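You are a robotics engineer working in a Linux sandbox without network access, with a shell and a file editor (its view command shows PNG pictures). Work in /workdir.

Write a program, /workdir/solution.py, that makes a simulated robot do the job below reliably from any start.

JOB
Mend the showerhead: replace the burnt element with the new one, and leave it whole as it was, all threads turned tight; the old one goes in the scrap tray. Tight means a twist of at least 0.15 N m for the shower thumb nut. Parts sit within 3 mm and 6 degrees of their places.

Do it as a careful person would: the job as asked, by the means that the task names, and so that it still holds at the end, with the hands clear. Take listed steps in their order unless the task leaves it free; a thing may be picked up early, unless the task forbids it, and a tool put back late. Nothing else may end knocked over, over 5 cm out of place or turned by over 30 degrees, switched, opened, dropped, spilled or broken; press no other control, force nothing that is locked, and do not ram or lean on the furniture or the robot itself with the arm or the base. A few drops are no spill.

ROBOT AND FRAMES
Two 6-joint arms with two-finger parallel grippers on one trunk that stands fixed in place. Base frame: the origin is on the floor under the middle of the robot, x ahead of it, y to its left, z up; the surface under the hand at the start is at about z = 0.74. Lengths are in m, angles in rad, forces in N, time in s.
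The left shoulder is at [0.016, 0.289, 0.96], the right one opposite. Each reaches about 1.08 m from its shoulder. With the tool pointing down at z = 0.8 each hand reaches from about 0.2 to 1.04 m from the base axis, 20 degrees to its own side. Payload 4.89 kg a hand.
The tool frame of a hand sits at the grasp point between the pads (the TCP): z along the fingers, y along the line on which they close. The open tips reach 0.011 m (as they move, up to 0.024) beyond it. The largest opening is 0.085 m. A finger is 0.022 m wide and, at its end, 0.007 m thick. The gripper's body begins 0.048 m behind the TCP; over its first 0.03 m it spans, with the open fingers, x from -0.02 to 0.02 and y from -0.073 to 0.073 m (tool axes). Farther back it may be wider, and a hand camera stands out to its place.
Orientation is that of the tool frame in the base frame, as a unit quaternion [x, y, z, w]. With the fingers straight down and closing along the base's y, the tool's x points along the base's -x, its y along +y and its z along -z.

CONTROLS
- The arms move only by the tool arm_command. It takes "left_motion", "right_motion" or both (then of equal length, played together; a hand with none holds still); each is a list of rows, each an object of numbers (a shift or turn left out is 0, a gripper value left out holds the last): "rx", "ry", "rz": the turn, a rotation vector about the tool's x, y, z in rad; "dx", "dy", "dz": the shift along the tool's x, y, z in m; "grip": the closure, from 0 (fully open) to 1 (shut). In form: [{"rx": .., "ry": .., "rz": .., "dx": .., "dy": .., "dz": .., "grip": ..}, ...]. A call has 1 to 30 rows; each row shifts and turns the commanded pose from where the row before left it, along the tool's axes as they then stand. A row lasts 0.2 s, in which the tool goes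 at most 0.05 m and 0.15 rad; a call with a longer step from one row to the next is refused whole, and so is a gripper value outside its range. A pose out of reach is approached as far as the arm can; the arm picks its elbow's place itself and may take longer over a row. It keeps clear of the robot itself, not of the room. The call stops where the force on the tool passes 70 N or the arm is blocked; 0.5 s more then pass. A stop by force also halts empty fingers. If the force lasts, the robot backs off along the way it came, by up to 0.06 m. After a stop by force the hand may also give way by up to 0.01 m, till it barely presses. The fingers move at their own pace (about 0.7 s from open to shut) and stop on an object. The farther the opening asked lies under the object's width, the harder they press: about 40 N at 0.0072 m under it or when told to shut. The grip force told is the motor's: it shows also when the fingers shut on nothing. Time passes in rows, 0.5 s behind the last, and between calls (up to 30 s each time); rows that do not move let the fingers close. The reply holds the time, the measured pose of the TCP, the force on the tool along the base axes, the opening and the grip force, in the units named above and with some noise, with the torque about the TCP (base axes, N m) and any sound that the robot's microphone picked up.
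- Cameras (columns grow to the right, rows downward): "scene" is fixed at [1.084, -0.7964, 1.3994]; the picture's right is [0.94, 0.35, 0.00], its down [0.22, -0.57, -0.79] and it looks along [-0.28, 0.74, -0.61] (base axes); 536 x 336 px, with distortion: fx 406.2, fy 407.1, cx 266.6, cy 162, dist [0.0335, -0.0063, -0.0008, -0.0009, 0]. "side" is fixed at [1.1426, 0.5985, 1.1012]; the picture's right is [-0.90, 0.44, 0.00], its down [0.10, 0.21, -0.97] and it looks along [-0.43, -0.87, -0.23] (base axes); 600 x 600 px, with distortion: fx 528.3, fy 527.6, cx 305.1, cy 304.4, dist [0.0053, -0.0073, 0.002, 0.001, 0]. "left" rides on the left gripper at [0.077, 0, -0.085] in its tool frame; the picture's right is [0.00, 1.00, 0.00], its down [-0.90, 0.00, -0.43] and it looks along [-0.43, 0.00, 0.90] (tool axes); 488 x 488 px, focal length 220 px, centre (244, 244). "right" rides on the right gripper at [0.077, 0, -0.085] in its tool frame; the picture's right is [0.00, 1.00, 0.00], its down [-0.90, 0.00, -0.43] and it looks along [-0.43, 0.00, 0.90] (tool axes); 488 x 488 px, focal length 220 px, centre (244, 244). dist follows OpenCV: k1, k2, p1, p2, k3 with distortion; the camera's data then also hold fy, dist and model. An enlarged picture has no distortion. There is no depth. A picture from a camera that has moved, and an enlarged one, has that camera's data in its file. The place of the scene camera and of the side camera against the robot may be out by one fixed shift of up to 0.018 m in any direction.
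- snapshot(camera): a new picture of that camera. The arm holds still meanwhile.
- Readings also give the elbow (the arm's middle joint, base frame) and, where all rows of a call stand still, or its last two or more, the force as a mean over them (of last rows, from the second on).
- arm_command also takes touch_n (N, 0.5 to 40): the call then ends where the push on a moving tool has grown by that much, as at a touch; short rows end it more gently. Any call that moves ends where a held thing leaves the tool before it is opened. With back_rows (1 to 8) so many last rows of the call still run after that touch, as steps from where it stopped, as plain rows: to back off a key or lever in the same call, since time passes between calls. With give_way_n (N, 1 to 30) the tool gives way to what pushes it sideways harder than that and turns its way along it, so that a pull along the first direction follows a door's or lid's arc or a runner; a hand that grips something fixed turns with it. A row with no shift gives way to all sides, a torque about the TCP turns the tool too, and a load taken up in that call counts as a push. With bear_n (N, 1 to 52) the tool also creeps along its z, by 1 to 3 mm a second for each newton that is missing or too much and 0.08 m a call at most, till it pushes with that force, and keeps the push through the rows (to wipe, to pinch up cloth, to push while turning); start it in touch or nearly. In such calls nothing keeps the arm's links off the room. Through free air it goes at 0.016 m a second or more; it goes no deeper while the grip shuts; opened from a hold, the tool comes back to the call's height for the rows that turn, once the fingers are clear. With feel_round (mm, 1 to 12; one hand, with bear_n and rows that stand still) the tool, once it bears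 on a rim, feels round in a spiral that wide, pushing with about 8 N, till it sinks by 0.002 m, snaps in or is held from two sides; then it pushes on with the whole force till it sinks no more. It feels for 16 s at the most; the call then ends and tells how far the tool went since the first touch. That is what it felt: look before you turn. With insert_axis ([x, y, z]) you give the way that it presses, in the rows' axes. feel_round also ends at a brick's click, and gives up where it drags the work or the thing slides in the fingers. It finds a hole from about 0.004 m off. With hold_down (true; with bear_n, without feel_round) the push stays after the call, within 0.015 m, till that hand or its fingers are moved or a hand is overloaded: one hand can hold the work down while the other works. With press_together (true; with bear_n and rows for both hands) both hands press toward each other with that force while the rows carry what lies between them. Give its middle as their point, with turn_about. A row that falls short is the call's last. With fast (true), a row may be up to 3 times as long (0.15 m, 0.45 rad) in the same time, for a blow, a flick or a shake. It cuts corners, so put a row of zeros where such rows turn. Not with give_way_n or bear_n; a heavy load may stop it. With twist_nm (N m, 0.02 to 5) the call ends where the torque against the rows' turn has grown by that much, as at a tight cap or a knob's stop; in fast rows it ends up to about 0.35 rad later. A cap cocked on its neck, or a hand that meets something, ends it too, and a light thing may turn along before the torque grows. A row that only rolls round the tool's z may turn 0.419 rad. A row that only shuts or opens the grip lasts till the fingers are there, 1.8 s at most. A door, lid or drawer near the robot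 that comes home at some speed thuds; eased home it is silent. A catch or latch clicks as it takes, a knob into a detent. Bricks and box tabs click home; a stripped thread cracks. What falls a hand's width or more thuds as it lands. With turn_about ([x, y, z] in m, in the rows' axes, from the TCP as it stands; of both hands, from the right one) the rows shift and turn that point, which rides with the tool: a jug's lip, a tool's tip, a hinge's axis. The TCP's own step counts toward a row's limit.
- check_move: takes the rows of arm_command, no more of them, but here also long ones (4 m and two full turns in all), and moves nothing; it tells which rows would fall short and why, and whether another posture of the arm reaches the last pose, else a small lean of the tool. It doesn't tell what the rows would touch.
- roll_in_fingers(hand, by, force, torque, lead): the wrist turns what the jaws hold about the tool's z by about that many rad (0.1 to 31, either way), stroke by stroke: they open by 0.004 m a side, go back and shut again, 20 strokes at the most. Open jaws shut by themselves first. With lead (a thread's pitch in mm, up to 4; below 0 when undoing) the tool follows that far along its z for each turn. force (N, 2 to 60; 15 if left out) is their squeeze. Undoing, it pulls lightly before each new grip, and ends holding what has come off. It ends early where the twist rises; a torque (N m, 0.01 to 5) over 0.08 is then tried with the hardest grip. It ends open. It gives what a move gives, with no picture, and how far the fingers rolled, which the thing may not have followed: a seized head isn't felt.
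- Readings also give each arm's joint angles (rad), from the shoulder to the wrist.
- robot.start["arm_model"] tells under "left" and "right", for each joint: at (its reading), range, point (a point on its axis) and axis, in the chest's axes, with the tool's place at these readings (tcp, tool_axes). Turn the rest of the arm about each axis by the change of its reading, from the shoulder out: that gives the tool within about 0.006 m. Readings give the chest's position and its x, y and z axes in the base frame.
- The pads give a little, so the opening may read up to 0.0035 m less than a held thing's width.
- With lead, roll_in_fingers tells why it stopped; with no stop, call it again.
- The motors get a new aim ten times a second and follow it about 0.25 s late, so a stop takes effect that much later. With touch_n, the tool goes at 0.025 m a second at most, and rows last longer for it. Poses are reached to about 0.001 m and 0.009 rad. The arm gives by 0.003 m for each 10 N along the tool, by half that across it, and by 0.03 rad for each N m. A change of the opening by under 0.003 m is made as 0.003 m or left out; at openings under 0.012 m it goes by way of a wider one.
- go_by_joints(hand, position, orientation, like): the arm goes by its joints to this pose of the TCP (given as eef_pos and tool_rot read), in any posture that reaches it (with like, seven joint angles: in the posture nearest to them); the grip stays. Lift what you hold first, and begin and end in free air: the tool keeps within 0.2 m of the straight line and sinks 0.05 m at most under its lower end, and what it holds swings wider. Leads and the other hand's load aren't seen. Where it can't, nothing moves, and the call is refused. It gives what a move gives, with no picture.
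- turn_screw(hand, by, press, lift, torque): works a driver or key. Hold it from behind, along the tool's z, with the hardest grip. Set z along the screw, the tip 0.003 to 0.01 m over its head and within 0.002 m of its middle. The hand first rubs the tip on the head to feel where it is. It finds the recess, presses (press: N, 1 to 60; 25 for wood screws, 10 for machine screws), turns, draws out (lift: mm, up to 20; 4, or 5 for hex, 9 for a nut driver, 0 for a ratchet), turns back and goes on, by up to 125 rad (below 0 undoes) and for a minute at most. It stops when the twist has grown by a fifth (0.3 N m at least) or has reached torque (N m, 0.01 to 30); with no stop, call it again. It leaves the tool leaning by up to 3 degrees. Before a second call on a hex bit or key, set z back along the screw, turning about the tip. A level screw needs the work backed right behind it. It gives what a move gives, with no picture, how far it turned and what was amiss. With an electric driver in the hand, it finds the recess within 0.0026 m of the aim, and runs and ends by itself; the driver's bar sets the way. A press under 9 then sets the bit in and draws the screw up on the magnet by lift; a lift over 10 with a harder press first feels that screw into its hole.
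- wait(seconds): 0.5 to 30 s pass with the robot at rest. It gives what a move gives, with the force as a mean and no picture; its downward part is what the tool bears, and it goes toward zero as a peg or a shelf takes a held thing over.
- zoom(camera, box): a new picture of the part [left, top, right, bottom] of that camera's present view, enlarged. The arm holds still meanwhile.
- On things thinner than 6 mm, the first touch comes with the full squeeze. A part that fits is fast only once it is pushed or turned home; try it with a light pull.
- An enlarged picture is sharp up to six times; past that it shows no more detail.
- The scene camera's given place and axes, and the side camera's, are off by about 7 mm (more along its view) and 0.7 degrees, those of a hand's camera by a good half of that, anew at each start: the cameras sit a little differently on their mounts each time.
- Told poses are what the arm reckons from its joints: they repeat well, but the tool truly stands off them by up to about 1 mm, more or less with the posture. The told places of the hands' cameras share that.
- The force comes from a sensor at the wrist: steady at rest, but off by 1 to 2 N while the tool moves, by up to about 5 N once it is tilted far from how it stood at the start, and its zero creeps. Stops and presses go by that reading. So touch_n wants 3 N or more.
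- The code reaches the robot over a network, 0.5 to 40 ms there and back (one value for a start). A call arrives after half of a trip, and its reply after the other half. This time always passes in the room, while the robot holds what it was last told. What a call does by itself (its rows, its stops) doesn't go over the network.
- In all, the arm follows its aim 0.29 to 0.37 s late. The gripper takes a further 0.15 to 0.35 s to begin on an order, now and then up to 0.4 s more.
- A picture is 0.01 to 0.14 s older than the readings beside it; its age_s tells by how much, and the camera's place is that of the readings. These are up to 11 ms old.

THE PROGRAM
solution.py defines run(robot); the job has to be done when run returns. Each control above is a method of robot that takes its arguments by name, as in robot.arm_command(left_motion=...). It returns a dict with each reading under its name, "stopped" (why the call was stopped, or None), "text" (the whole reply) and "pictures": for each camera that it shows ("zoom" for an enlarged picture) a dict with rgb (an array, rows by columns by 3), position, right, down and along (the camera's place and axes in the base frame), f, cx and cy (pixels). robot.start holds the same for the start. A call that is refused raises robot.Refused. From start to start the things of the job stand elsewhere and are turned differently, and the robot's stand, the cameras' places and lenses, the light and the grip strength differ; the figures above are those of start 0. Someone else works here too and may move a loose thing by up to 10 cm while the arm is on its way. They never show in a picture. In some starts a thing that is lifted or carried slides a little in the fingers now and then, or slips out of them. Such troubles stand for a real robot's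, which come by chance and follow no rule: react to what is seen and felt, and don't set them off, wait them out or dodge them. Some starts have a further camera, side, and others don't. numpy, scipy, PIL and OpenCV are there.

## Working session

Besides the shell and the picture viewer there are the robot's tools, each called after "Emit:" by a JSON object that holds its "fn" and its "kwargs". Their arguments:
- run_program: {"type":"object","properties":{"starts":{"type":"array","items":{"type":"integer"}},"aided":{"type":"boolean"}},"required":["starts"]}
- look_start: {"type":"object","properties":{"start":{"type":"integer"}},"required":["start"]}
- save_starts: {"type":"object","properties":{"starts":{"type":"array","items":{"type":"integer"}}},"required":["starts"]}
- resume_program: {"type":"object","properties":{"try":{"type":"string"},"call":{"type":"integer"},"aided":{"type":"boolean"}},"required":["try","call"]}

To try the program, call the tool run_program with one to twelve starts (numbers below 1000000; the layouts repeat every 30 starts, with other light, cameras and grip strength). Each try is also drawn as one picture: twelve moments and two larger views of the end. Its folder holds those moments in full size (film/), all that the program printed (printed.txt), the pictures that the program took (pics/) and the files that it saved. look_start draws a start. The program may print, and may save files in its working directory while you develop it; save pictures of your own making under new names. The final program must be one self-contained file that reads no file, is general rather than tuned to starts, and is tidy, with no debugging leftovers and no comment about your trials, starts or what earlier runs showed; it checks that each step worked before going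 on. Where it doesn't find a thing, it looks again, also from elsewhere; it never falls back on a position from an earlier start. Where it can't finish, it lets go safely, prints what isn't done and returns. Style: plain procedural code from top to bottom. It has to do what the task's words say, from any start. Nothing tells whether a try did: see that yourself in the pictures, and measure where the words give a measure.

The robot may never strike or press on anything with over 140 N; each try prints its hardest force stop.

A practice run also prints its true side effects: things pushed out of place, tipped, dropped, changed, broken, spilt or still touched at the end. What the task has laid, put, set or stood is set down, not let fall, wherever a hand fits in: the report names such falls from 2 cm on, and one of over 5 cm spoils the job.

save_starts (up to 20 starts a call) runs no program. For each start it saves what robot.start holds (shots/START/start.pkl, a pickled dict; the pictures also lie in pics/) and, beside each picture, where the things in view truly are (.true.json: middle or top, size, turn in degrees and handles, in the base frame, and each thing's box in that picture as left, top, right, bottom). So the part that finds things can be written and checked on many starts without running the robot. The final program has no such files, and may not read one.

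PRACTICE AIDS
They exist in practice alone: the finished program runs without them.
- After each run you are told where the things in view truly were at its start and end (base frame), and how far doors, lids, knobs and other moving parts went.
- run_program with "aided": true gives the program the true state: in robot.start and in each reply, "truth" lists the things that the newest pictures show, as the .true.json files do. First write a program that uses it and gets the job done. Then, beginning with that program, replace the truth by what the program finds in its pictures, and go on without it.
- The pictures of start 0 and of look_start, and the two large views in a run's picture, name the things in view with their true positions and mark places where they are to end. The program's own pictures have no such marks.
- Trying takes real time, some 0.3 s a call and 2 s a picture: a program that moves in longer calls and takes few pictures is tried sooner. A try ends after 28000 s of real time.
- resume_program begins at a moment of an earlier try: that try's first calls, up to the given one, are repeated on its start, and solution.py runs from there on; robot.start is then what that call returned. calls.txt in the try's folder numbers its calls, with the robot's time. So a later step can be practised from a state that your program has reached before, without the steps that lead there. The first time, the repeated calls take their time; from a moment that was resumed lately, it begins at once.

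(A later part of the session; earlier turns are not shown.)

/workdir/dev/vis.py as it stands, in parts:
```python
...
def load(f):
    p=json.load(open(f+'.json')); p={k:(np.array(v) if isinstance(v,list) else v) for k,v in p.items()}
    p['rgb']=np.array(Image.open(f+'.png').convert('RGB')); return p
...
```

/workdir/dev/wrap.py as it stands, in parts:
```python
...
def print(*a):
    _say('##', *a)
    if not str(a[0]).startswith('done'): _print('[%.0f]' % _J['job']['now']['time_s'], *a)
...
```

```bash
cd /workdir; awk '$1>285 && $1<500' runs/022_start2/log.txt | cut -c1-220; cat dev/show.py
```

```text
 285.3 c193 go_ 0 r [646.7 229.8 902.4] [-89.8   0. ] F [ 0.2 -0.7  0.6] Mz 0.01 gap 0.0407 f 0.1
 285.3 c194   fit new element q 0.20 [733.4 285.8 747.3] moved [31.  -5.1  0. ] yaw 4.1 tilt 0.0 err [-11.6 548.8  -0.7] yaw 64 tilt 0 t 0.6
 288.4 c195 arm 9 r [840.6 -26.5 901.9] [-89.8   0.1] F [0.1 0.2 0.7] Mz 0.0 gap 0.0407 f 0.1
 289.3 c196 go_ 0 r [841.3 -25.8 902.4] [-89.8   0. ] F [-0.1  0.2  0.6] Mz -0.01 gap 0.0407 f 0.0
 289.3 c197   fit new element q 0.05 [987.9  56.3 747.3] moved [-30.3  -6.7  -0. ] yaw 36.2 tilt 0.0 err [242.9 319.3  -0.7] yaw 64 tilt 0 t 0.6
 293.1 c198 arm 12 r [ 760.  -400.  1157.2] [ 0.2 -0. ] F [-0.3  0.3  0.4] Mz 0.01 gap 0.0407 f 0.1
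 294.0 c199 go_ 0 r [ 760.3 -400.  1156.9] [ 0.2 -0.1] F [-0.2 -0.3  0.8] Mz 0.01 gap 0.0407 f 0.0
 297.6 c201 arm 12 r [ 741.  -265.   903.1] [-90.2  -0.2] F [0.  0.1 1.1] Mz 0.02 gap 0.0407 f 0.1
 298.5 c202 go_ 0 r [ 741.3 -265.2  902.1] [-90.   -0.2] F [-0.1  0.2  1. ] Mz 0.01 gap 0.0407 f 0.0
 298.5 c203   fit new element q 0.54 [ 745.3 -262.3  747.3] moved [3.6 2.8 0. ] yaw 62.8 tilt 0.0 err [ 0.3  0.7 -0.7] yaw 64 tilt 0 t 0.5
 300.0 c204 arm 1 r [ 741.3 -265.2  902.1] [-90.   -0.2] F [-0.4  0.1  1.1] Mz 0.03 gap 0.0407 f 0.0
 300.9 c205 arm 1 r [ 745.2 -262.   901.9] [-87.2  -0.2] F [-1.   0.5  0.8] Mz 0.01 gap 0.0407 f 0.1
 301.7 c206 go_ 0 r [ 745.2 -262.1  902. ] [-87.4  -0.1] F [-1.1  0.2  0.9] Mz 0.01 gap 0.0407 f 0.2
 303.0 c207 arm 3 r [ 745.4 -262.   806.6] [-87.4  -0.1] F [-0.7  0.2  1.2] Mz 0.02 gap 0.0407 f 0.0
 304.5 c208 arm 4 touch_n r [ 745.6 -262.2  786.7] [-87.4  -0.1] F [-0.3  0.1  1.7] Mz 0.01 gap 0.0407 f 0.1
 305.9 c209 arm 1 r [ 745.5 -262.1  786.8] [-87.4  -0.2] F [0.  0.4 2.4] Mz 0.0 gap 0.022 f 41.6
 308.2 c210 arm 9 r [ 745.  -262.   907.2] [-87.4  -0.1] F [-0.4  0.3 -0.3] Mz 0.0 gap 0.0 f 25.1 stopped in row 9 (right hand): the held thing left the tool; the commanded pose is now the measured one
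 308.2 ## trouble: the new element is not between the fingers
 309.7 c211 arm 1 r [ 745.  -262.1  907.3] [-87.4  -0.1] F [-0.4  0.5 -0.1] Mz 0.0 gap 0.0457 f 0.1
 312.7 c212 arm 11 r [ 759.4 -149.  1156.7] [-0.3 -0.1] F [-0.3  0.   0.2] Mz 0.01 gap 0.0457 f 0.1
 313.6 c213 go_ 0 r [ 759.9 -149.9 1156.8] [ 0.1 -0.1] F [-0.3  0.6  0.6] Mz 0.01 gap 0.0457 f 0.2
 317.2 c215 arm 12 r [ 926.2 -299.3  903.5] [-90.    0.2] F [-0.7  0.4  1.3] Mz 0.01 gap 0.0457 f 0.1
 318.1 c216 go_ 0 r [ 926.4 -299.3  902.7] [-90.    0.1] F [-0.9  0.3  1. ] Mz 0.02 gap 0.0457 f 0.0
 318.1 c217   fit new element q 0.06 [ 976.3 -293.7  747.3] moved [-27.9  -5.7   0. ] yaw 30.9 tilt 0.0 err [228.3 -17.7   1.3] yaw 69 tilt 42 t 0.6
 320.6 c218 arm 6 r [870.5 -89.4 902.6] [-90.    0.1] F [-0.2 -0.1  0.9] Mz 0.0 gap 0.0457 f 0.0
 321.4 c219 go_ 0 r [870.4 -89.2 902.5] [-90.    0.1] F [-0.5 -0.2  0.3] Mz 0.0 gap 0.0457 f 0.1
 321.4 c220   fit new element q 0.07 [976.9 -56.8 747.3] moved [-28.3 -22.6   0. ] yaw -56.1 tilt 0.0 err [228.9 219.2   1.3] yaw 69 tilt 42 t 0.5
 323.1 c221 arm 2 r [841.  -26.4 901.7] [-90.    0.1] F [ 0.4 -0.4  0.6] Mz 0.01 gap 0.0457 f 0.0
 323.9 c222 go_ 0 r [841.  -26.  902.2] [-90.    0.1] F [ 0.1 -0.2  0.5] Mz 0.01 gap 0.0457 f 0.1
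 323.9 c223   fit new element q 0.07 [1052.1   66.1  747.3] moved [34.   3.1  0. ] yaw 16.2 tilt 0.0 err [304.1 342.1   1.3] yaw 69 tilt 42 t 0.5
 326.7 c224 arm 8 r [ 762.9 -305.   902.7] [-90.    0.3] F [0.4 0.2 0.8] Mz 0.01 gap 0.0457 f 0.0
 327.6 c225 go_ 0 r [ 763.  -304.9  902.6] [-90.    0.1] F [0.5 0.3 1. ] Mz 0.0 gap 0.0457 f 0.1
 327.6 c226   fit new element q 0.25 [ 756.2 -277.2  747.3] moved [-6.9 27.7  0. ] yaw 36.8 tilt 0.0 err [ 8.2 -1.2  1.3] yaw 69 tilt 42 t 0.6
 331.4 c227 arm 12 r [ 759.4 -399.9 1156.8] [-0.1 -0.2] F [-0.4  0.7  0.4] Mz -0.01 gap 0.0457 f 0.1
 332.2 c228 go_ 0 r [ 760.  -400.5 1157.6] [-0.2 -0.2] F [-0.5  0.6  0.7] Mz 0.0 gap 0.0457 f 0.1
 336.0 c230 arm 12 r [ 931.2 -500.6  902.6] [-90.1  -0.1] F [-0.5  0.4  1. ] Mz 0.0 gap 0.0457 f 0.0
 336.9 c231 go_ 0 r [ 931.7 -501.2  902.8] [-90.1  -0.2] F [0.  0.  0.5] Mz 0.0 gap 0.0457 f 0.1
 336.9 c232   fit new element q 0.07 [ 967.6 -478.1  747.3] moved [-34.7  29.6   0. ] yaw -10.3 tilt 0.0 err [ 219.6 -202.1    1.3] yaw 69 tilt 42 t 0.5
 339.5 c233 arm 7 r [ 764.9 -304.2  902.4] [-90.2  -0.3] F [-0.2 -0.2  0.5] Mz 0.0 gap 0.0457 f 0.0
 340.3 c234 go_ 0 r [ 765.7 -304.5  902.3] [-90.2  -0.2] F [-0.5  0.5  1.1] Mz 0.01 gap 0.0457 f 0.1
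 340.3 c235   fit new element q 0.23 [ 756.9 -278.4  747.3] moved [-8.7 26.3  0. ] yaw 86.2 tilt 0.0 err [ 8.9 -2.4  1.3] yaw 69 tilt 42 t 0.6
 343.1 c236 arm 7 r [785.8 -36.2 902. ] [-90.2  -0.4] F [-0.2  0.2  0.5] Mz 0.01 gap 0.0457 f 0.0
 343.9 c237 go_ 0 r [785.5 -36.3 902. ] [-90.2  -0.2] F [-0.1 -0.5  1.1] Mz 0.01 gap 0.0457 f 0.1
 343.9 c238   fit new element q 0.19 [792.8 -34.  747.3] moved [ 6.7  2.3 -0. ] yaw -15.9 tilt 0.0 err [ 44.8 242.    1.3] yaw 69 tilt 42 t 0.5
 347.6 c239 arm 12 r [ 699.9    0.4 1156.6] [ 0.2 -0.1] F [0.4 0.  0.6] Mz 0.0 gap 0.0457 f 0.1
 348.5 c240 go_ 0 r [ 699.9    0.2 1157.5] [ 0.1 -0.1] F [ 0.1 -0.4  0.8] Mz -0.01 gap 0.0457 f 0.0
 352.2 c242 arm 12 r [788.4 -53.1 903.4] [-90.    0.2] F [-0.7 -0.1  0.8] Mz 0.01 gap 0.0457 f 0.1
 353.1 c243 go_ 0 r [788.  -52.8 902.1] [-89.9   0.2] F [-0.9  0.1  0.9] Mz 0.0 gap 0.0457 f 0.1
 353.1 c244   fit new element q 0.23 [792.1 -34.5 747.3] moved [ 4.3 18.3  0. ] yaw -14.1 tilt 0.0 err [ 44.1 241.5   1.3] yaw 69 tilt 42 t 0.6
 356.0 c245 arm 8 r [648.  227.8 902. ] [-90.   -0.1] F [-0.5  0.2  1.1] Mz 0.01 gap 0.0457 f 0.1
 356.8 c246 go_ 0 r [647.9 227.9 902. ] [-89.9   0.1] F [-0.7 -0.4  1.3] Mz 0.01 gap 0.0457 f 0.0
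 356.8 c247   fit new element q 0.25 [733.7 285.4 747.3] moved [28.8 -5.2  0. ] yaw 1.3 tilt 0.0 err [-14.3 561.4   1.3] yaw 69 tilt 42 t 0.6
 361.0 c248 arm 14 r [ 761.4 -310.   902.2] [-89.9   0.2] F [-0.4  0.   1. ] Mz 0.01 gap 0.0457 f 0.2
 361.9 c249 go_ 0 r [ 761.4 -310.   902.1] [-89.9   0.1] F [-0.4  0.9  1.1] Mz 0.0 gap 0.0457 f 0.1
 361.9 c250   fit new element q 0.28 [ 756.5 -278.3  747.3] moved [-4.7 31.3  0. ] yaw -16.2 tilt 0.0 err [ 8.5 -2.3  1.3] yaw 69 tilt 42 t 0.6
 364.0 c251 arm 1 r [ 761.4 -309.9  902.1] [-89.9   0.1] F [-0.4  0.5  1.4] Mz 0.01 gap 0.0853 f 0.0
 365.2 c252 arm 3 r [ 759.8 -214.8  956.9] [-89.9  -0. ] F [-0.4 -0.2  0.9] Mz 0.0 gap 0.0853 f 0.1
 366.1 c253 go_ 0 r [ 759.8 -214.7  957. ] [-89.9   0.1] F [-1.4 -0.2  0.8] Mz 0.0 gap 0.0853 f 0.1
 367.4 c255 arm 3 r [ 880.1 -214.9  957.4] [-89.8   0.1] F [-0.6 -0.1  0.3] Mz 0.01 gap 0.0853 f 0.1
 368.3 c256 go_ 0 r [ 880.  -214.9  957.5] [-89.8   0.1] F [-0.4  0.   0.7] Mz 0.0 gap 0.0853 f 0.1
 370.0 c258 arm 5 r [759.9 -95.  957.7] [-90.   0.] F [-0.3 -0.2  0.6] Mz -0.01 gap 0.0853 f 0.1
 370.9 c259 go_ 0 r [759.7 -94.5 957.2] [-89.8   0.1] F [-0.3 -0.2  1.2] Mz 0.01 gap 0.0853 f 0.0
 372.6 c261 arm 5 r [ 639.8 -215.2  956.8] [-89.8   0.2] F [-0.3  0.3  0.9] Mz 0.0 gap 0.0853 f 0.0
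 373.5 c262 go_ 0 r [ 639.9 -214.6  957.3] [-89.8   0.1] F [ 0.  -0.2  0.9] Mz -0.01 gap 0.0853 f 0.1
 373.5 c263   anyhow new element q 0.20 mid [ 777.1 -102.2  774.7] tilt 104 err [ 29.1 173.8   8.7] tilt 42 t 23
 399.7 c264 arm 12 r [ 760.  -149.8 1157.2] [ 0.1 -0. ] F [-0.6 -0.9  0.7] Mz 0.0 gap 0.0853 f 0.1
 400.6 c265 go_ 0 r [ 760.  -150.3 1157.4] [ 0.1 -0.1] F [-0.6 -0.7  0.4] Mz 0.0 gap 0.0853 f 0.0
 402.0 c267 arm 1 r [ 760.  -150.3 1157.3] [ 0.1 -0.1] F [-0.7 -0.9  0.5] Mz 0.0 gap 0.0853 f 0.1
 405.3 c268 arm 12 r [682.7 194.1 956.9] [-90.   0.] F [-1.  -0.3  1.4] Mz 0.01 gap 0.0853 f 0.1
 406.2 c269 go_ 0 r [682.8 194.4 957.7] [-89.8   0.1] F [-0.6 -0.4  1.1] Mz 0.0 gap 0.0853 f 0.0
 407.3 c271 arm 2 r [733.1 139.8 957.8] [-89.8   0.2] F [-0.2  0.1  1.3] Mz 0.01 gap 0.0853 f 0.0
 408.2 c272 go_ 0 r [733.  139.8 957.4] [-89.8   0.1] F [-0.1 -0.2  1.4] Mz 0.01 gap 0.0853 f 0.1
 409.7 c274 arm 4 r [640.2 245.1 957.4] [-89.8   0.1] F [ 0.1 -0.4  1.4] Mz 0.0 gap 0.0853 f 0.0
 410.6 c275 go_ 0 r [639.9 245.6 957.3] [-89.8   0.2] F [-0.1 -0.3  1.4] Mz 0.0 gap 0.0853 f 0.1
 411.5 c277 arm 1 r [639.9 214.  957.4] [-89.8   0.2] F [1.  0.3 1.4] Mz 0.01 gap 0.0853 f 0.1
 412.4 c278 go_ 0 r [639.7 213.8 957.6] [-89.8   0.2] F [0.3 0.3 1.4] Mz 0.02 gap 0.0853 f 0.1
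 412.4 c279   anyhow new element q 0.36 mid [702.4 313.1 745.8] tilt 96 err [-45.6 589.1 -20.2] tilt 42 t 12
 424.9 c280 arm 1 r [639.7 213.9 957.5] [-89.8   0.2] F [0.3 0.4 1.3] Mz 0.01 gap 0.0853 f 0.1
 428.7 c281 arm 16 r [ 761.5 -380.8  957.8] [-89.8   0.2] F [-0.6  0.2  0.8] Mz 0.0 gap 0.0853 f 0.1
 429.6 c282 go_ 0 r [ 762.1 -380.   957.7] [-89.8   0. ] F [-0.7 -0.1  0.6] Mz 0.0 gap 0.0853 f 0.1
 431.1 c284 arm 4 r [ 881.7 -380.   958. ] [-89.9   0. ] F [-0.4 -0.1  0.8] Mz 0.0 gap 0.0853 f 0.1
 432.0 c285 go_ 0 r [ 881.5 -380.   957.1] [-89.9   0.1] F [-0.7 -0.1  1.6] Mz 0.01 gap 0.0853 f 0.0
 433.7 c287 arm 5 r [ 762.1 -260.3  957.3] [-89.9   0. ] F [0.3 0.  1.6] Mz 0.0 gap 0.0853 f 0.0
 434.6 c288 go_ 0 r [ 762.1 -260.3  957.2] [-89.9   0.1] F [-0.4  0.   0.7] Mz 0.0 gap 0.0853 f 0.1
 436.3 c290 arm 5 r [ 641.7 -381.   957.1] [-89.8   0.2] F [-0.6  0.5  1.4] Mz 0.01 gap 0.0853 f 0.0
 437.1 c291 go_ 0 r [ 642.1 -380.6  957. ] [-89.8   0.2] F [-0.3  0.4  1.5] Mz -0.01 gap 0.0853 f 0.0
 437.1 c292   anyhow new element q 0.18 mid [ 755.4 -276.2  761.9] tilt 12 err [ 7.4 -0.2 -4.1] tilt 42 t 12
 450.1 c293 arm 1 r [ 642.1 -380.6  957. ] [-89.8   0.2] F [-0.2  0.5  1.4] Mz 0.01 gap 0.0853 f 0.0
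 453.3 c294 arm 8 r [ 789.4 -128.7  957.1] [-89.8   0.2] F [-0.6  0.3  0.6] Mz 0.0 gap 0.0853 f 0.1
 455.0 c295 go_ 0 r [ 789.6 -127.7  957.1] [-89.8   0.2] F [-0.8  0.2  0.9] Mz 0.01 gap 0.0853 f 0.0
 456.5 c297 arm 3 r [ 887.1 -134.9  957.3] [-89.8   0.2] F [-0.1  0.3  0.3] Mz 0.0 gap 0.0853 f 0.0
 457.4 c298 go_ 0 r [ 887.1 -134.9  957.3] [-89.8   0.2] F [-0.4  0.4  0.6] Mz 0.0 gap 0.0853 f 0.1
 459.1 c300 arm 5 r [789.6  -7.9 957.3] [-89.8   0.1] F [-0.4 -0.6  1.6] Mz 0.01 gap 0.0853 f 0.1
 459.9 c301 go_ 0 r [789.5  -7.8 957.4] [-89.8   0.2] F [-0.3 -0.2  1.3] Mz -0.01 gap 0.0853 f 0.1
 461.7 c303 arm 5 r [ 669.8 -127.6  956.7] [-89.8   0.2] F [-0.1 -0.4  0.7] Mz -0.01 gap 0.0853 f 0.0
 462.5 c304 go_ 0 r [ 669.8 -127.4  957. ] [-89.8   0.1] F [-0.1  0.2  1.5] Mz 0.01 gap 0.0853 f 0.0
 462.5 c305   anyhow new element q 0.33 mid [776.4 -73.  767.7] tilt 98 err [ 28.4 203.    1.7] tilt 42 t 12
 477.8 c306 arm 12 r [ 759.8 -149.5 1157.7] [ 0.  -0.2] F [-1.  -0.4  0. ] Mz -0.01 gap 0.0853 f 0.0
 478.6 c307 go_ 0 r [ 760.2 -150.  1157.7] [-0.1 -0.2] F [-1.1  0.3  1.1] Mz -0.01 gap 0.0853 f 0.0
 480.3 c309 arm 1 r [ 760.2 -150.  1157.7] [-0.1 -0.2] F [-1.2  0.3  1.2] Mz 0.0 gap 0.041 f 0.1
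 484.9 c310 arm 18 r [779.5 -60.6 929.5] [-105.   -31.3] F [-0.5 -1.1  1.2] Mz -0.01 gap 0.041 f 0.0
 485.7 c311 go_ 0 r [779.3 -61.1 928.3] [-104.9  -31.4] F [-0.7 -1.9  1.5] Mz -0.01 gap 0.041 f 0.2
 487.0 c312 arm 3 r [779.5 -60.9 820.5] [-105.   -31.4] F [-0.1 -1.5  1.1] Mz -0.05 gap 0.041 f 0.1
 489.2 c313 arm 8 touch_n r [779.7 -60.9 789.5] [-105.1  -31.4] F [-0.5 -0.8  2.8] Mz -0.03 gap 0.041 f 0.0 stopped in row 8 (right hand): the force on the tool changed by as much as was asked; the commanded pose now lie
 490.4 c314 arm 2 touch_n r [779.8 -60.8 789.5] [-105.1  -31.4] F [-0.9 -1.3  2.6] Mz -0.02 gap 0.041 f 0.1 stopped in row 2 (right hand): the force on the tool changed by as much as was asked; the commanded pose now lie
 490.4 ## trouble: the fingers met something on their way to the new element
 492.0 c315 arm 4 r [779.7 -60.7 928.5] [-104.9  -31.3] F [-0.2 -1.1  0.8] Mz -0.05 gap 0.041 f 0.1
 493.5 c316 arm 4 r [802.3  25.  928.1] [-105.    -0.2] F [-1.  -0.9  0.6] Mz 0.0 gap 0.041 f 0.1
 495.1 c317 arm 4 r [772.  -89.1 901.8] [-90.1   0.1] F [-0.1  0.3  1.1] Mz 0.0 gap 0.041 f 0.1
 495.9 c318 go_ 0 r [771.8 -89.  902.1] [-90.1  -0. ] F [0.  0.4 1.1] Mz 0.0 gap 0.041 f 0.1
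 495.9 c319   fit new element q 0.13 [778.1 -98.5 747.3] moved [ 5.9 -9.7  0. ] yaw 75.5 tilt 0.0 err [ 30.1 177.5   1.3] yaw 69 tilt 42 t 0.5
 499.6 c320 arm 12 r [ 760.  -149.6 1156.6] [ 0.1 -0.3] F [-0.3  0.1  0.4] Mz -0.02 gap 0.041 f 0.1
from vis import *
# show.py run n n n ... [run n n ...]
ims=[];lab=[]
for a in sys.argv[1:]:
    if '_' in a: F={e['n']:e for e in fits_of(a)}; continue
    e=F[int(a)]; v=view_of(e)
    if e['fits']:
        f=e['fits'][-1]; ims.append(overlay(v,f['name'],*f['result'][:2])); lab.append(f"{e['run']} {a} {f['name']} q{f['result'][2]:.2f}")
    else: ims.append(Image.fromarray(v['picture']['rgb'])); lab.append(a)
mont(ims,'m.png',4,0,lab)
```

```bash
cd /workdir; export PYTHONPATH=$PYTHONPATH:/workdir:/workdir/dev; python3 dev/show.py 022_start2 214 226 283 286 289 292 270 273 276 279 296 305; grep -n "anyhow\|##" runs/022_start2/log.txt | cut -c1-200; cat shots/*/*.true.json 2>/dev/null | head -0; ls shots | head -3; python3 -c "
import json,glob
f=sorted(glob.glob('shots/0/pics/*scene*.true.json')+glob.glob('shots/0/*scene*.true.json'))[0]
for t in json.load(open(f)): print(t)
"
```

```text
25:  34.2 ## done: measure the showerhead
26:  34.2 ## done: find the scrap tray
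73: 128.6 ## done: take off the nut
95: 155.5 ## done: take off the washer
117: 183.1 ## done: take off the rose
139: 211.4 ## done: take off the spreader
161: 240.0 ## done: take off the chamber
184: 268.9 ## done: take off the burnt element
211: 308.2 ## trouble: the new element is not between the fingers
258: 373.5 c263   anyhow new element q 0.20 mid [ 777.1 -102.2  774.7] tilt 104 err [ 29.1 173.8   8.7] tilt 42 t 23
270: 412.4 c279   anyhow new element q 0.36 mid [702.4 313.1 745.8] tilt 96 err [-45.6 589.1 -20.2] tilt 42 t 12
280: 437.1 c292   anyhow new element q 0.18 mid [ 755.4 -276.2  761.9] tilt 12 err [ 7.4 -0.2 -4.1] tilt 42 t 12
290: 462.5 c305   anyhow new element q 0.33 mid [776.4 -73.  767.7] tilt 98 err [ 28.4 203.    1.7] tilt 42 t 12
299: 490.4 ## trouble: the fingers met something on their way to the new element
347: 562.4 c368   anyhow new element q 0.20 mid [ 742.3 -174.5  778.9] tilt 101 err [ -5.7 101.5  12.9] tilt 42 t 21
359: 598.8 c384   anyhow new element q 0.37 mid [699.3 315.2 742.9] tilt 88 err [-48.7 591.2 -23.1] tilt 42 t 10
369: 622.3 c397   anyhow new element q 0.17 mid [ 767.3 -318.   792.5] tilt 84 err [ 19.3 -42.   26.5] tilt 42 t 15
379: 650.7 c410   anyhow new element q 0.33 mid [776.5 -72.8 767.3] tilt 99 err [ 28.5 203.2   1.3] tilt 42 t 13
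388: 679.9 ## trouble: the fingers met something on their way to the new element
436: 753.4 c473   anyhow new element q 0.20 mid [ 777.8 -102.6  776.2] tilt 104 err [ 29.8 173.4  10.2] tilt 42 t 19
448: 787.9 c489   anyhow new element q 0.37 mid [715.  314.2 746. ] tilt 90 err [-33.  590.2 -20. ] tilt 42 t 13
458: 814.1 c502   anyhow new element q 0.36 mid [ 747.6 -275.3  766.1] tilt 39 err [-0.4  0.7  0.1] tilt 42 t 16
468: 842.0 c515   anyhow new element q 0.33 mid [776.7 -72.8 767.8] tilt 97 err [ 28.7 203.2   1.8] tilt 42 t 12
477: 866.8 ## trouble: the fingers met something on their way to the new element
525: 938.4 c578   anyhow new element q 0.20 mid [ 742.4 -174.3  779.9] tilt 101 err [ -5.6 101.7  13.9] tilt 43 t 25
537: 980.2 c594   anyhow new element q 0.36 mid [692.2 314.2 745.1] tilt 91 err [-55.8 590.2 -20.9] tilt 43 t 13
547:1006.9 c607   anyhow new element q 0.17 mid [ 767.5 -317.9  792.8] tilt 84 err [ 19.5 -41.9  26.8] tilt 43 t 16
557:1034.7 c620   anyhow new element q 0.32 mid [776.5 -72.7 767.8] tilt 100 err [ 28.5 203.3   1.8] tilt 43 t 14
566:1064.6 ## trouble: the fingers met something on their way to the new element
570:1073.6 ## not done: fit the new element; fit the chamber; fit the spreader; fit the rose; fit the washer; fit the nut; tighten the nut; check that it is whole; scrap the burnt element
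0
1
10
time_s
things
```

View /workdir/m.png

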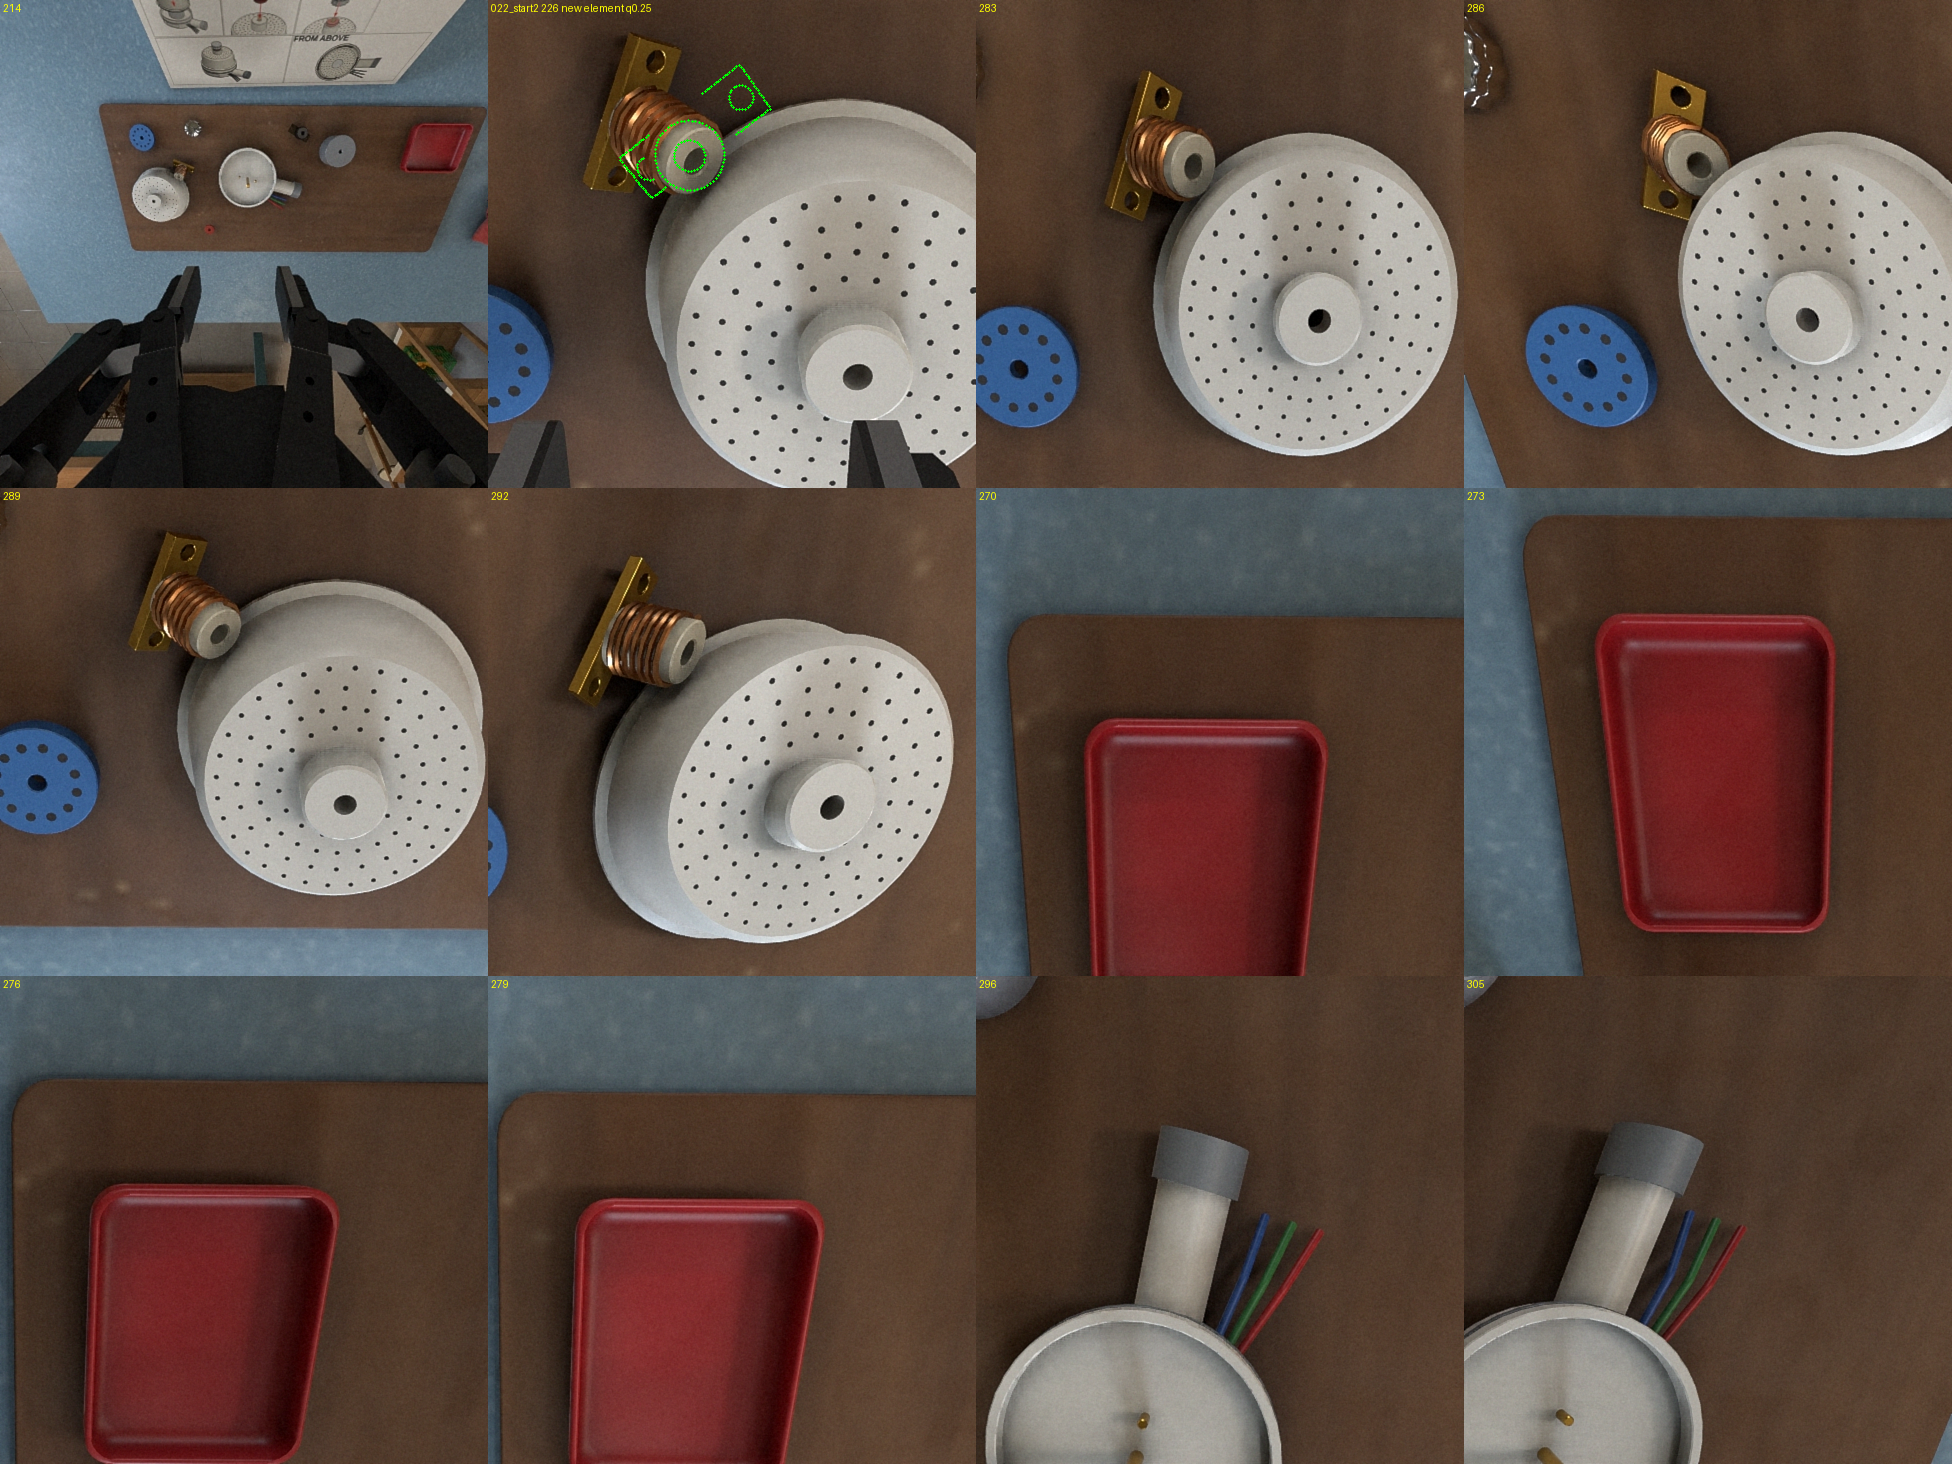

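```bash
cd /workdir; awk '$1>155 && $1<184' runs/022_start2/log.txt | cut -c1-200; echo; awk '$1>268 && $1<286' runs/022_start2/log.txt | cut -c1-200; echo;  awk '$1>392 && $1<452' runs/022_start35/log.txt | cut -c1-200; python3 -c "
import json,glob
f=sorted(glob.glob('shots/0/pics/*scene*.true.json')+glob.glob('shots/0/*scene*.true.json'))[0]
for t in json.load(open(f))['things']: print(t)
"
```

```text
 155.5 c92 go_ 0 r [ 884.  -227.7  902.7] [-89.8   0. ] F [-0.1  0.5 -0.2] Mz 0.0 gap 0.0407 f 0.1
 155.5 c93   fit washer q 0.89 [ 884.3 -228.1  747.3] moved [ 0.2 -0.1 -0. ] yaw -0.7 tilt 0.0 err [ 0.3 -0.1 -0.7] yaw 75 tilt 0 t 0.2
 155.5 ## done: take off the washer
 158.8 c94 arm 12 r [ 759.3 -149.6 1156.5] [ 0.  -0.2] F [0.9 0.3 1.1] Mz -0.01 gap 0.0407 f 0.1
 159.7 c95 go_ 0 r [ 759.5 -149.7 1157.3] [-0.1 -0.1] F [-0.2  0.3  0.3] Mz 0.01 gap 0.0407 f 0.0
 162.9 c97 arm 12 r [ 760.2 -137.3  902.6] [-89.8   0.2] F [0.2 0.6 0.9] Mz 0.01 gap 0.0407 f 0.0
 163.8 c98 go_ 0 r [ 760.2 -137.3  902.8] [-89.8   0.2] F [0.  0.3 0.8] Mz 0.01 gap 0.0407 f 0.1
 163.8 c99   fit rose q 0.94 [ 759.8 -137.7  781.3] moved [-0.5 -0.4  0. ] yaw -14.2 tilt 0.0 err [-0.2  0.3 -0.7] yaw 76 tilt 0 t 0.1
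 163.8 c100   fit rose q 0.95 [ 759.8 -137.7  781.3] moved [ 0. -0. -0.] yaw -14.2 tilt 0.0 err [-0.2  0.3 -0.7] yaw 76 tilt 0 t 0.0
 165.4 c101 arm 1 r [ 760.2 -137.3  902.2] [-89.8   0.2] F [-0.5  0.2  1.2] Mz 0.01 gap 0.0461 f 0.0
 166.2 c102 go_ 0 r [ 760.2 -137.3  902.1] [-89.8   0.2] F [-0.2  0.4  0.8] Mz 0.01 gap 0.0461 f 0.0
 167.1 c103 arm 1 r [ 759.3 -137.6  871.4] [-89.8   0.2] F [-0.4  0.1  1. ] Mz 0.01 gap 0.0461 f 0.0
 168.4 c104 arm 3 touch_n r [ 759.2 -137.8  857.7] [-89.8   0.2] F [-0.8  1.1  0.9] Mz 0.01 gap 0.0461 f 0.1
 170.5 c105 arm 1 r [ 759.2 -137.8  858. ] [-89.8   0.2] F [-1.1  1.3  1.5] Mz 0.02 gap 0.0274 f 41.6
 172.6 c106 arm 7 r [ 759.4 -137.8  947.8] [-89.8   0.2] F [-0.3  0.1 -0.3] Mz -0.01 gap 0.0274 f 41.6
 174.5 c107 arm 6 r [ 837.1 -345.8  947.8] [-89.8   0. ] F [0.5 0.9 0.6] Mz 0.0 gap 0.0274 f 41.9
 175.3 c108 go_ 0 r [ 837.2 -346.   948.3] [-89.8  -0. ] F [0.1 0.1 0.1] Mz 0.01 gap 0.0274 f 42.0
 176.6 c109 arm 3 r [ 838.2 -346.3  842.2] [-89.8  -0. ] F [-0.5  0.2  0.2] Mz 0.01 gap 0.0274 f 41.5
 178.8 c110 arm 9 touch_n r [ 837.9 -346.4  824.1] [-89.8   0. ] F [-0.2  0.   1.3] Mz 0.0 gap 0.0274 f 41.9 stopped in row 8 (right hand): the force on the tool changed by as much as was asked; the c
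 179.9 c111 arm 3 touch_n r [ 838.  -346.5  824.1] [-89.8   0. ] F [-0.5  0.3  1.5] Mz 0.0 gap 0.0274 f 42.1 stopped in row 3 (right hand): the force on the tool changed by as much as was asked; the c
 181.2 c112 arm 1 r [ 838.  -346.5  824. ] [-89.8   0. ] F [-0.6  0.3  0.8] Mz 0.02 gap 0.0461 f 0.0
 182.3 c113 arm 2 r [ 838.  -346.4  901.7] [-89.8   0. ] F [0.3 0.5 0.3] Mz -0.01 gap 0.0461 f 0.0
 183.1 c114 go_ 0 r [ 837.8 -346.3  902.4] [-89.8   0. ] F [-0.5  0.2  0.6] Mz 0.0 gap 0.0461 f 0.0
 183.1 c115   fit rose q 1.00 [ 838.  -346.4  747.3] moved [-0. -0.  0.] yaw -14.4 tilt 0.0 err [-0.   0.6 -0.7] yaw 76 tilt 0 t 0.1
 183.1 ## done: take off the rose

 268.1 c180 arm 3 r [675.6 -34.1 902.4] [-89.8   0.1] F [-0.4 -0.2  0.7] Mz 0.0 gap 0.0407 f 0.1
 268.9 c181 go_ 0 r [675.8 -34.  902.3] [-89.8   0.1] F [-0.3 -0.2  0.8] Mz 0.01 gap 0.0407 f 0.1
 268.9 c182   fit burnt element q 0.82 [676.4 -34.1 747.3] moved [ 0.5 -0.4  0. ] yaw 61.3 tilt 0.0 err [ 0.4 -0.1 -0.7] yaw 61 tilt 0 t 0.4
 268.9 ## done: take off the burnt element
 272.5 c183 arm 12 r [ 759.7 -150.6 1156.6] [ 0.1 -0. ] F [-0.5 -0.3  0.7] Mz 0.01 gap 0.0407 f 0.0
 273.4 c184 go_ 0 r [ 759.6 -150.5 1156.8] [-0.  0.] F [-0.3 -0.3  0.5] Mz 0.01 gap 0.0407 f 0.0
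 277.0 c186 arm 12 r [ 925.9 -293.3  903.2] [-89.9   0. ] F [-0.8  0.4  0.7] Mz 0.01 gap 0.0407 f 0.0
 277.8 c187 go_ 0 r [ 925.8 -293.1  902.7] [-89.8   0. ] F [-0.4  0.4  0.8] Mz 0.01 gap 0.0407 f 0.1
 277.8 c188   fit new element q 0.09 [ 999.6 -295.5  747.3] moved [ -5.3 -14.6  -0. ] yaw -0.3 tilt 0.0 err [254.6 -32.5  -0.7] yaw 64 tilt 0 t 0.6
 280.3 c189 arm 6 r [872.3 -95.  902.4] [-89.8  -0.1] F [ 0.4 -0.3  0.9] Mz 0.01 gap 0.0407 f 0.1
 281.2 c190 go_ 0 r [872.4 -95.4 902.6] [-89.8   0. ] F [ 0.1 -0.3  0.4] Mz 0.01 gap 0.0407 f 0.1
 281.2 c191   fit new element q 0.06 [972.6 -75.7 747.3] moved [-33.3 -33.6   0. ] yaw -21.0 tilt 0.0 err [227.6 187.3  -0.7] yaw 64 tilt 0 t 0.6
 284.5 c192 arm 10 r [646.8 229.8 902.4] [-89.8  -0.1] F [-0.6 -0.5  0.8] Mz 0.02 gap 0.0407 f 0.0
 285.3 c193 go_ 0 r [646.7 229.8 902.4] [-89.8   0. ] F [ 0.2 -0.7  0.6] Mz 0.01 gap 0.0407 f 0.1
 285.3 c194   fit new element q 0.20 [733.4 285.8 747.3] moved [31.  -5.1  0. ] yaw 4.1 tilt 0.0 err [-11.6 548.8  -0.7] yaw 64 tilt 0 t 0.6

 392.6 c268 arm 2 touch_n r [ 787.9 -260.7  841.5] [-90.2   0.2] F [0.1 0.4 1.1] Mz -0.01 gap 0.0456 f 39.8 stopped in row 2 (right hand): the force on the tool changed by as much as was asked; the co
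 394.1 c269 arm 1 r [ 787.9 -260.7  841.4] [-90.2   0.2] F [0.7 0.3 0.4] Mz -0.01 gap 0.0655 f 0.1
 395.1 c270 arm 2 r [ 788.  -260.4  902.9] [-90.2   0.1] F [ 0.6  1.  -0.5] Mz -0.02 gap 0.0655 f 0.0
 395.9 c271 go_ 0 r [ 787.1 -260.8  903.1] [-90.2   0.2] F [ 0.6  0.8 -0.5] Mz -0.02 gap 0.0655 f 0.0
 395.9 c272   fit body q 0.76 [ 787.3 -260.6  747.9] moved [ 0.2 -0.1  0. ] yaw -21.3 tilt 0.0  t 0.3
 395.9 c273   fit spreader q 0.93 [ 788.1 -260.1  817.9] moved [0.8 0.5 0. ] yaw -0.0 tilt 0.0 err [ 0.1 -1.1 -0.1] yaw 107 tilt 0 t 0.1
 395.9 ## done: fit the spreader
 398.0 c274 arm 5 r [ 842.6 -446.8  902.3] [-90.2   0.2] F [0.4 0.6 0. ] Mz -0.01 gap 0.0655 f 0.1
 398.8 c275 go_ 0 r [ 842.5 -446.7  902.3] [-90.2   0.2] F [ 0.   0.1 -0.2] Mz -0.02 gap 0.0655 f 0.0
 398.8 c276   fit rose q 1.00 [ 842.6 -446.9  747.9] moved [-0.1 -0.4 -0. ] yaw -17.3 tilt 0.0 err [ 0.6 -0.9 -0.1] yaw 118 tilt 0 t 0.0
 400.2 c277 arm 1 r [ 842.6 -446.7  902.3] [-90.2   0.2] F [0.  0.1 0.1] Mz -0.01 gap 0.0456 f 0.1
 401.1 c278 go_ 0 r [ 842.6 -446.7  902.3] [-90.2   0.2] F [ 0.1  0.2 -0.1] Mz -0.02 gap 0.0456 f 0.1
 402.3 c279 arm 2 r [ 842.2 -447.   837.5] [-90.2   0.2] F [ 0.2  0.5 -0.1] Mz 0.0 gap 0.0456 f 0.1
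 403.5 c280 arm 3 touch_n r [ 842.2 -447.1  824.2] [-90.2   0.2] F [0.6 0.7 0.3] Mz 0.0 gap 0.0456 f 0.0
 405.0 c281 arm 1 r [ 842.1 -447.1  824.2] [-90.2   0.2] F [0.6 0.5 0.4] Mz 0.0 gap 0.0268 f 39.3
 407.1 c282 arm 9 r [ 842.7 -446.9  938.8] [-90.2   0.1] F [ 0.5  0.  -0.5] Mz -0.04 gap 0.0 f 31.8 stopped in row 9 (right hand): the held thing left the tool; the commanded pose is now the measured 
 407.1 ## trouble: the rose is not between the fingers
 408.6 c283 arm 1 r [ 842.7 -446.9  938.8] [-90.2   0.2] F [ 0.4  0.3 -0.6] Mz -0.04 gap 0.0448 f 0.0
 411.1 c284 arm 5 r [ 787.9 -261.1  902.7] [-90.2   0.1] F [0.1 0.7 0.1] Mz -0.01 gap 0.0448 f 0.0
 412.9 c285 go_ 0 r [ 787.2 -260.3  902.7] [-90.2   0.1] F [0.1 0.2 0.5] Mz -0.02 gap 0.0448 f 0.0
 412.9 c286   fit body q 0.80 [ 787.4 -260.4  747.9] moved [ 0.1  0.2 -0. ] yaw -89.7 tilt 0.0  t 0.3
 412.9 c287   fit rose q 0.00 [ 787.4 -260.4  781.9] moved [0. 0. 0.] yaw 0.0 tilt 0.0 err [-54.6 185.6  33.9] yaw 109 tilt 0 t 0.0
 416.3 c288 arm 12 r [ 759.2 -149.9 1156.7] [ 0.3 -0. ] F [ 0.   0.2 -0.5] Mz -0.03 gap 0.0448 f 0.1
 417.1 c289 go_ 0 r [ 760.2 -149.4 1157.9] [ 0.2 -0. ] F [-0.3  0.1 -0.4] Mz -0.02 gap 0.0448 f 0.0
 420.6 c291 arm 12 r [ 841.  -443.7  903.6] [-90.    0.1] F [ 0.2  0.6 -0.3] Mz -0.02 gap 0.0448 f 0.0
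 421.5 c292 go_ 0 r [ 840.9 -443.4  903.8] [-89.9   0. ] F [-0.1  0.1  0. ] Mz -0.03 gap 0.0448 f 0.1
 421.5 c293   fit rose q 1.00 [ 842.6 -446.5  747.9] moved [ 1.5 -3.5  0. ] yaw 19.5 tilt 0.0 err [ 0.6 -0.5 -0.1] yaw 109 tilt 0 t 0.1
 422.6 c294 arm 1 r [ 840.9 -443.4  903.7] [-89.9   0. ] F [-0.3  0.  -0.4] Mz -0.03 gap 0.0448 f 0.0
 423.4 c295 go_ 0 r [ 842.9 -446.6  902.6] [-89.9   0. ] F [ 0.6 -0.1  0.1] Mz -0.02 gap 0.0448 f 0.0
 424.5 c296 arm 2 r [ 842.7 -446.6  838.2] [-89.9   0. ] F [0.4 0.3 0.1] Mz -0.01 gap 0.0448 f 0.0
 425.7 c297 arm 3 touch_n r [ 842.6 -446.3  824.3] [-89.9   0. ] F [ 0.5  0.4 -0.2] Mz 0.0 gap 0.0448 f 0.1
 428.0 c298 arm 1 r [ 842.6 -446.3  824.4] [-89.9   0. ] F [0.3 0.4 0.2] Mz 0.0 gap 0.0264 f 39.8
 429.7 c299 arm 9 r [ 842.3 -446.7  908.1] [-89.9  -0.1] F [ 0.   0.1 -0.4] Mz -0.05 gap 0.0 f 28.6 stopped in row 7 (right hand): the held thing left the tool; the commanded pose is now the measured 
 429.7 ## trouble: the rose is not between the fingers
 431.4 c300 arm 1 r [ 842.3 -446.7  908. ] [-89.9  -0.1] F [ 0.4  0.1 -0.8] Mz -0.05 gap 0.0452 f 0.1
 433.0 c301 arm 5 r [ 786.7 -260.4  903.1] [-89.9  -0.2] F [ 0.1  0.2 -0.2] Mz -0.01 gap 0.0452 f 0.0
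 433.9 c302 go_ 0 r [ 787.9 -260.3  903.1] [-89.9   0. ] F [0.6 0.3 0. ] Mz -0.02 gap 0.0452 f 0.0
 433.9 c303   fit body q 0.80 [ 787.6 -260.4  747.9] moved [ 0.3 -0.   0. ] yaw -21.6 tilt 0.0  t 0.3
 433.9 c304   fit rose q 0.00 [ 787.6 -260.4  781.9] moved [0. 0. 0.] yaw 0.0 tilt 0.0 err [-53.4 185.6  33.9] yaw 115 tilt 0 t 0.0
 437.2 c305 arm 12 r [ 759.5 -149.5 1156.9] [-0.  -0.1] F [ 0.3  0.7 -0.2] Mz -0.03 gap 0.0452 f 0.0
 438.1 c306 go_ 0 r [ 760.  -150.3 1157.9] [-0.1 -0.1] F [0.2 0.3 0.1] Mz -0.02 gap 0.0452 f 0.0
 441.7 c308 arm 12 r [ 840.  -443.5  903.5] [-90.2   0.1] F [0.1 0.8 0. ] Mz -0.01 gap 0.0452 f 0.0
 442.5 c309 go_ 0 r [ 839.9 -443.3  903.1] [-90.2  -0. ] F [0.  0.7 0.3] Mz 0.0 gap 0.0452 f 0.1
 442.5 c310   fit rose q 0.99 [ 842.  -446.1  747.9] moved [ 2.1 -3.2  0. ] yaw -19.8 tilt 0.0 err [ 1.  -0.1 -0.1] yaw 115 tilt 0 t 0.1
 443.6 c311 arm 1 r [ 839.9 -443.3  903.1] [-90.2  -0. ] F [0.2 0.4 0.1] Mz 0.0 gap 0.0452 f 0.2
 444.4 c312 go_ 0 r [ 841.2 -446.1  902.9] [-90.2   0.1] F [-0.4  0.5  0.4] Mz -0.02 gap 0.0452 f 0.0
 445.5 c313 arm 2 r [ 842.2 -445.8  837.8] [-90.2  -0. ] F [0.  0.7 0.7] Mz -0.01 gap 0.0452 f 0.2
 446.7 c314 arm 3 touch_n r [ 842.1 -445.8  824.3] [-90.2  -0. ] F [-0.1  0.4  0. ] Mz 0.0 gap 0.0452 f 0.0
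 448.2 c315 arm 1 r [ 842.1 -445.8  824.3] [-90.2  -0. ] F [0.2 0.6 0.3] Mz 0.01 gap 0.0264 f 40.2
 450.6 c316 arm 9 r [ 841.8 -446.   948.2] [-90.2  -0. ] F [ 0.   0.6 -0.8] Mz -0.04 gap 0.0264 f 40.3
 451.9 c317 arm 3 r [ 787.8 -370.6  948.6] [-90.2  -0. ] F [ 0.1  0.3 -0.6] Mz -0.02 gap 0.0264 f 39.6
{'name': 'showerhead body', 'centre': [0.86, -0.098, 0.802], 'size': [0.19, 0.116, 0.109], 'yaw': 105.0, 'tilt': 0, 'foot_top_z': [0.748, 0.856], 'box': [257, 190, 308, 213]}
{'name': 'new element', 'centre': [0.822, -0.428, 0.764], 'size': [0.044, 0.023, 0.033], 'yaw': 159.0, 'tilt': 0, 'foot_top_z': [0.748, 0.781], 'box': [195, 280, 218, 305]}
{'name': 'spray rose', 'centre': [0.869, -0.133, 0.814], 'size': [0.116, 0.116, 0.064], 'yaw': 105.0, 'tilt': 0, 'foot_top_z': [0.782, 0.846], 'box': [257, 159, 308, 203]}
{'name': 'red sealing washer', 'centre': [0.869, -0.133, 0.848], 'size': [0.023, 0.023, 0.005], 'yaw': 105.0, 'tilt': 0, 'foot_top_z': [0.846, 0.851]}
{'name': 'shower thumb nut', 'centre': [0.869, -0.133, 0.859], 'size': [0.03, 0.03, 0.016], 'yaw': 105.0, 'tilt': 0, 'foot_top_z': [0.851, 0.867], 'box': [277, 155, 290, 168]}
{'name': 'shower scrap', 'top': [0.735, 0.09, 0.752], 'size': [0.104, 0.084], 'yaw': 90.0}
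{'name': 'showerhead leaflet', 'centre': [0.548, -0.112, 0.873], 'size': [0.42, 0.193, 0.265], 'yaw': 90.0, 'tilt': 0, 'foot_top_z': [0.74, 1.005], 'box': [60, 36, 235, 232]}
{'name': 'scrap tray', 'centre': [0.735, 0.09, 0.759], 'size': [0.11, 0.09, 0.022], 'yaw': 90.0, 'tilt': 0, 'foot_top_z': [0.748, 0.77], 'box': [241, 120, 283, 150]}
{'name': 'repair board', 'centre': [0.82, -0.2, 0.744], 'size': [0.756, 0.316, 0.008], 'yaw': 90.0, 'tilt': 0, 'foot_top_z': [0.74, 0.748], 'box': [80, 118, 354, 339]}
```

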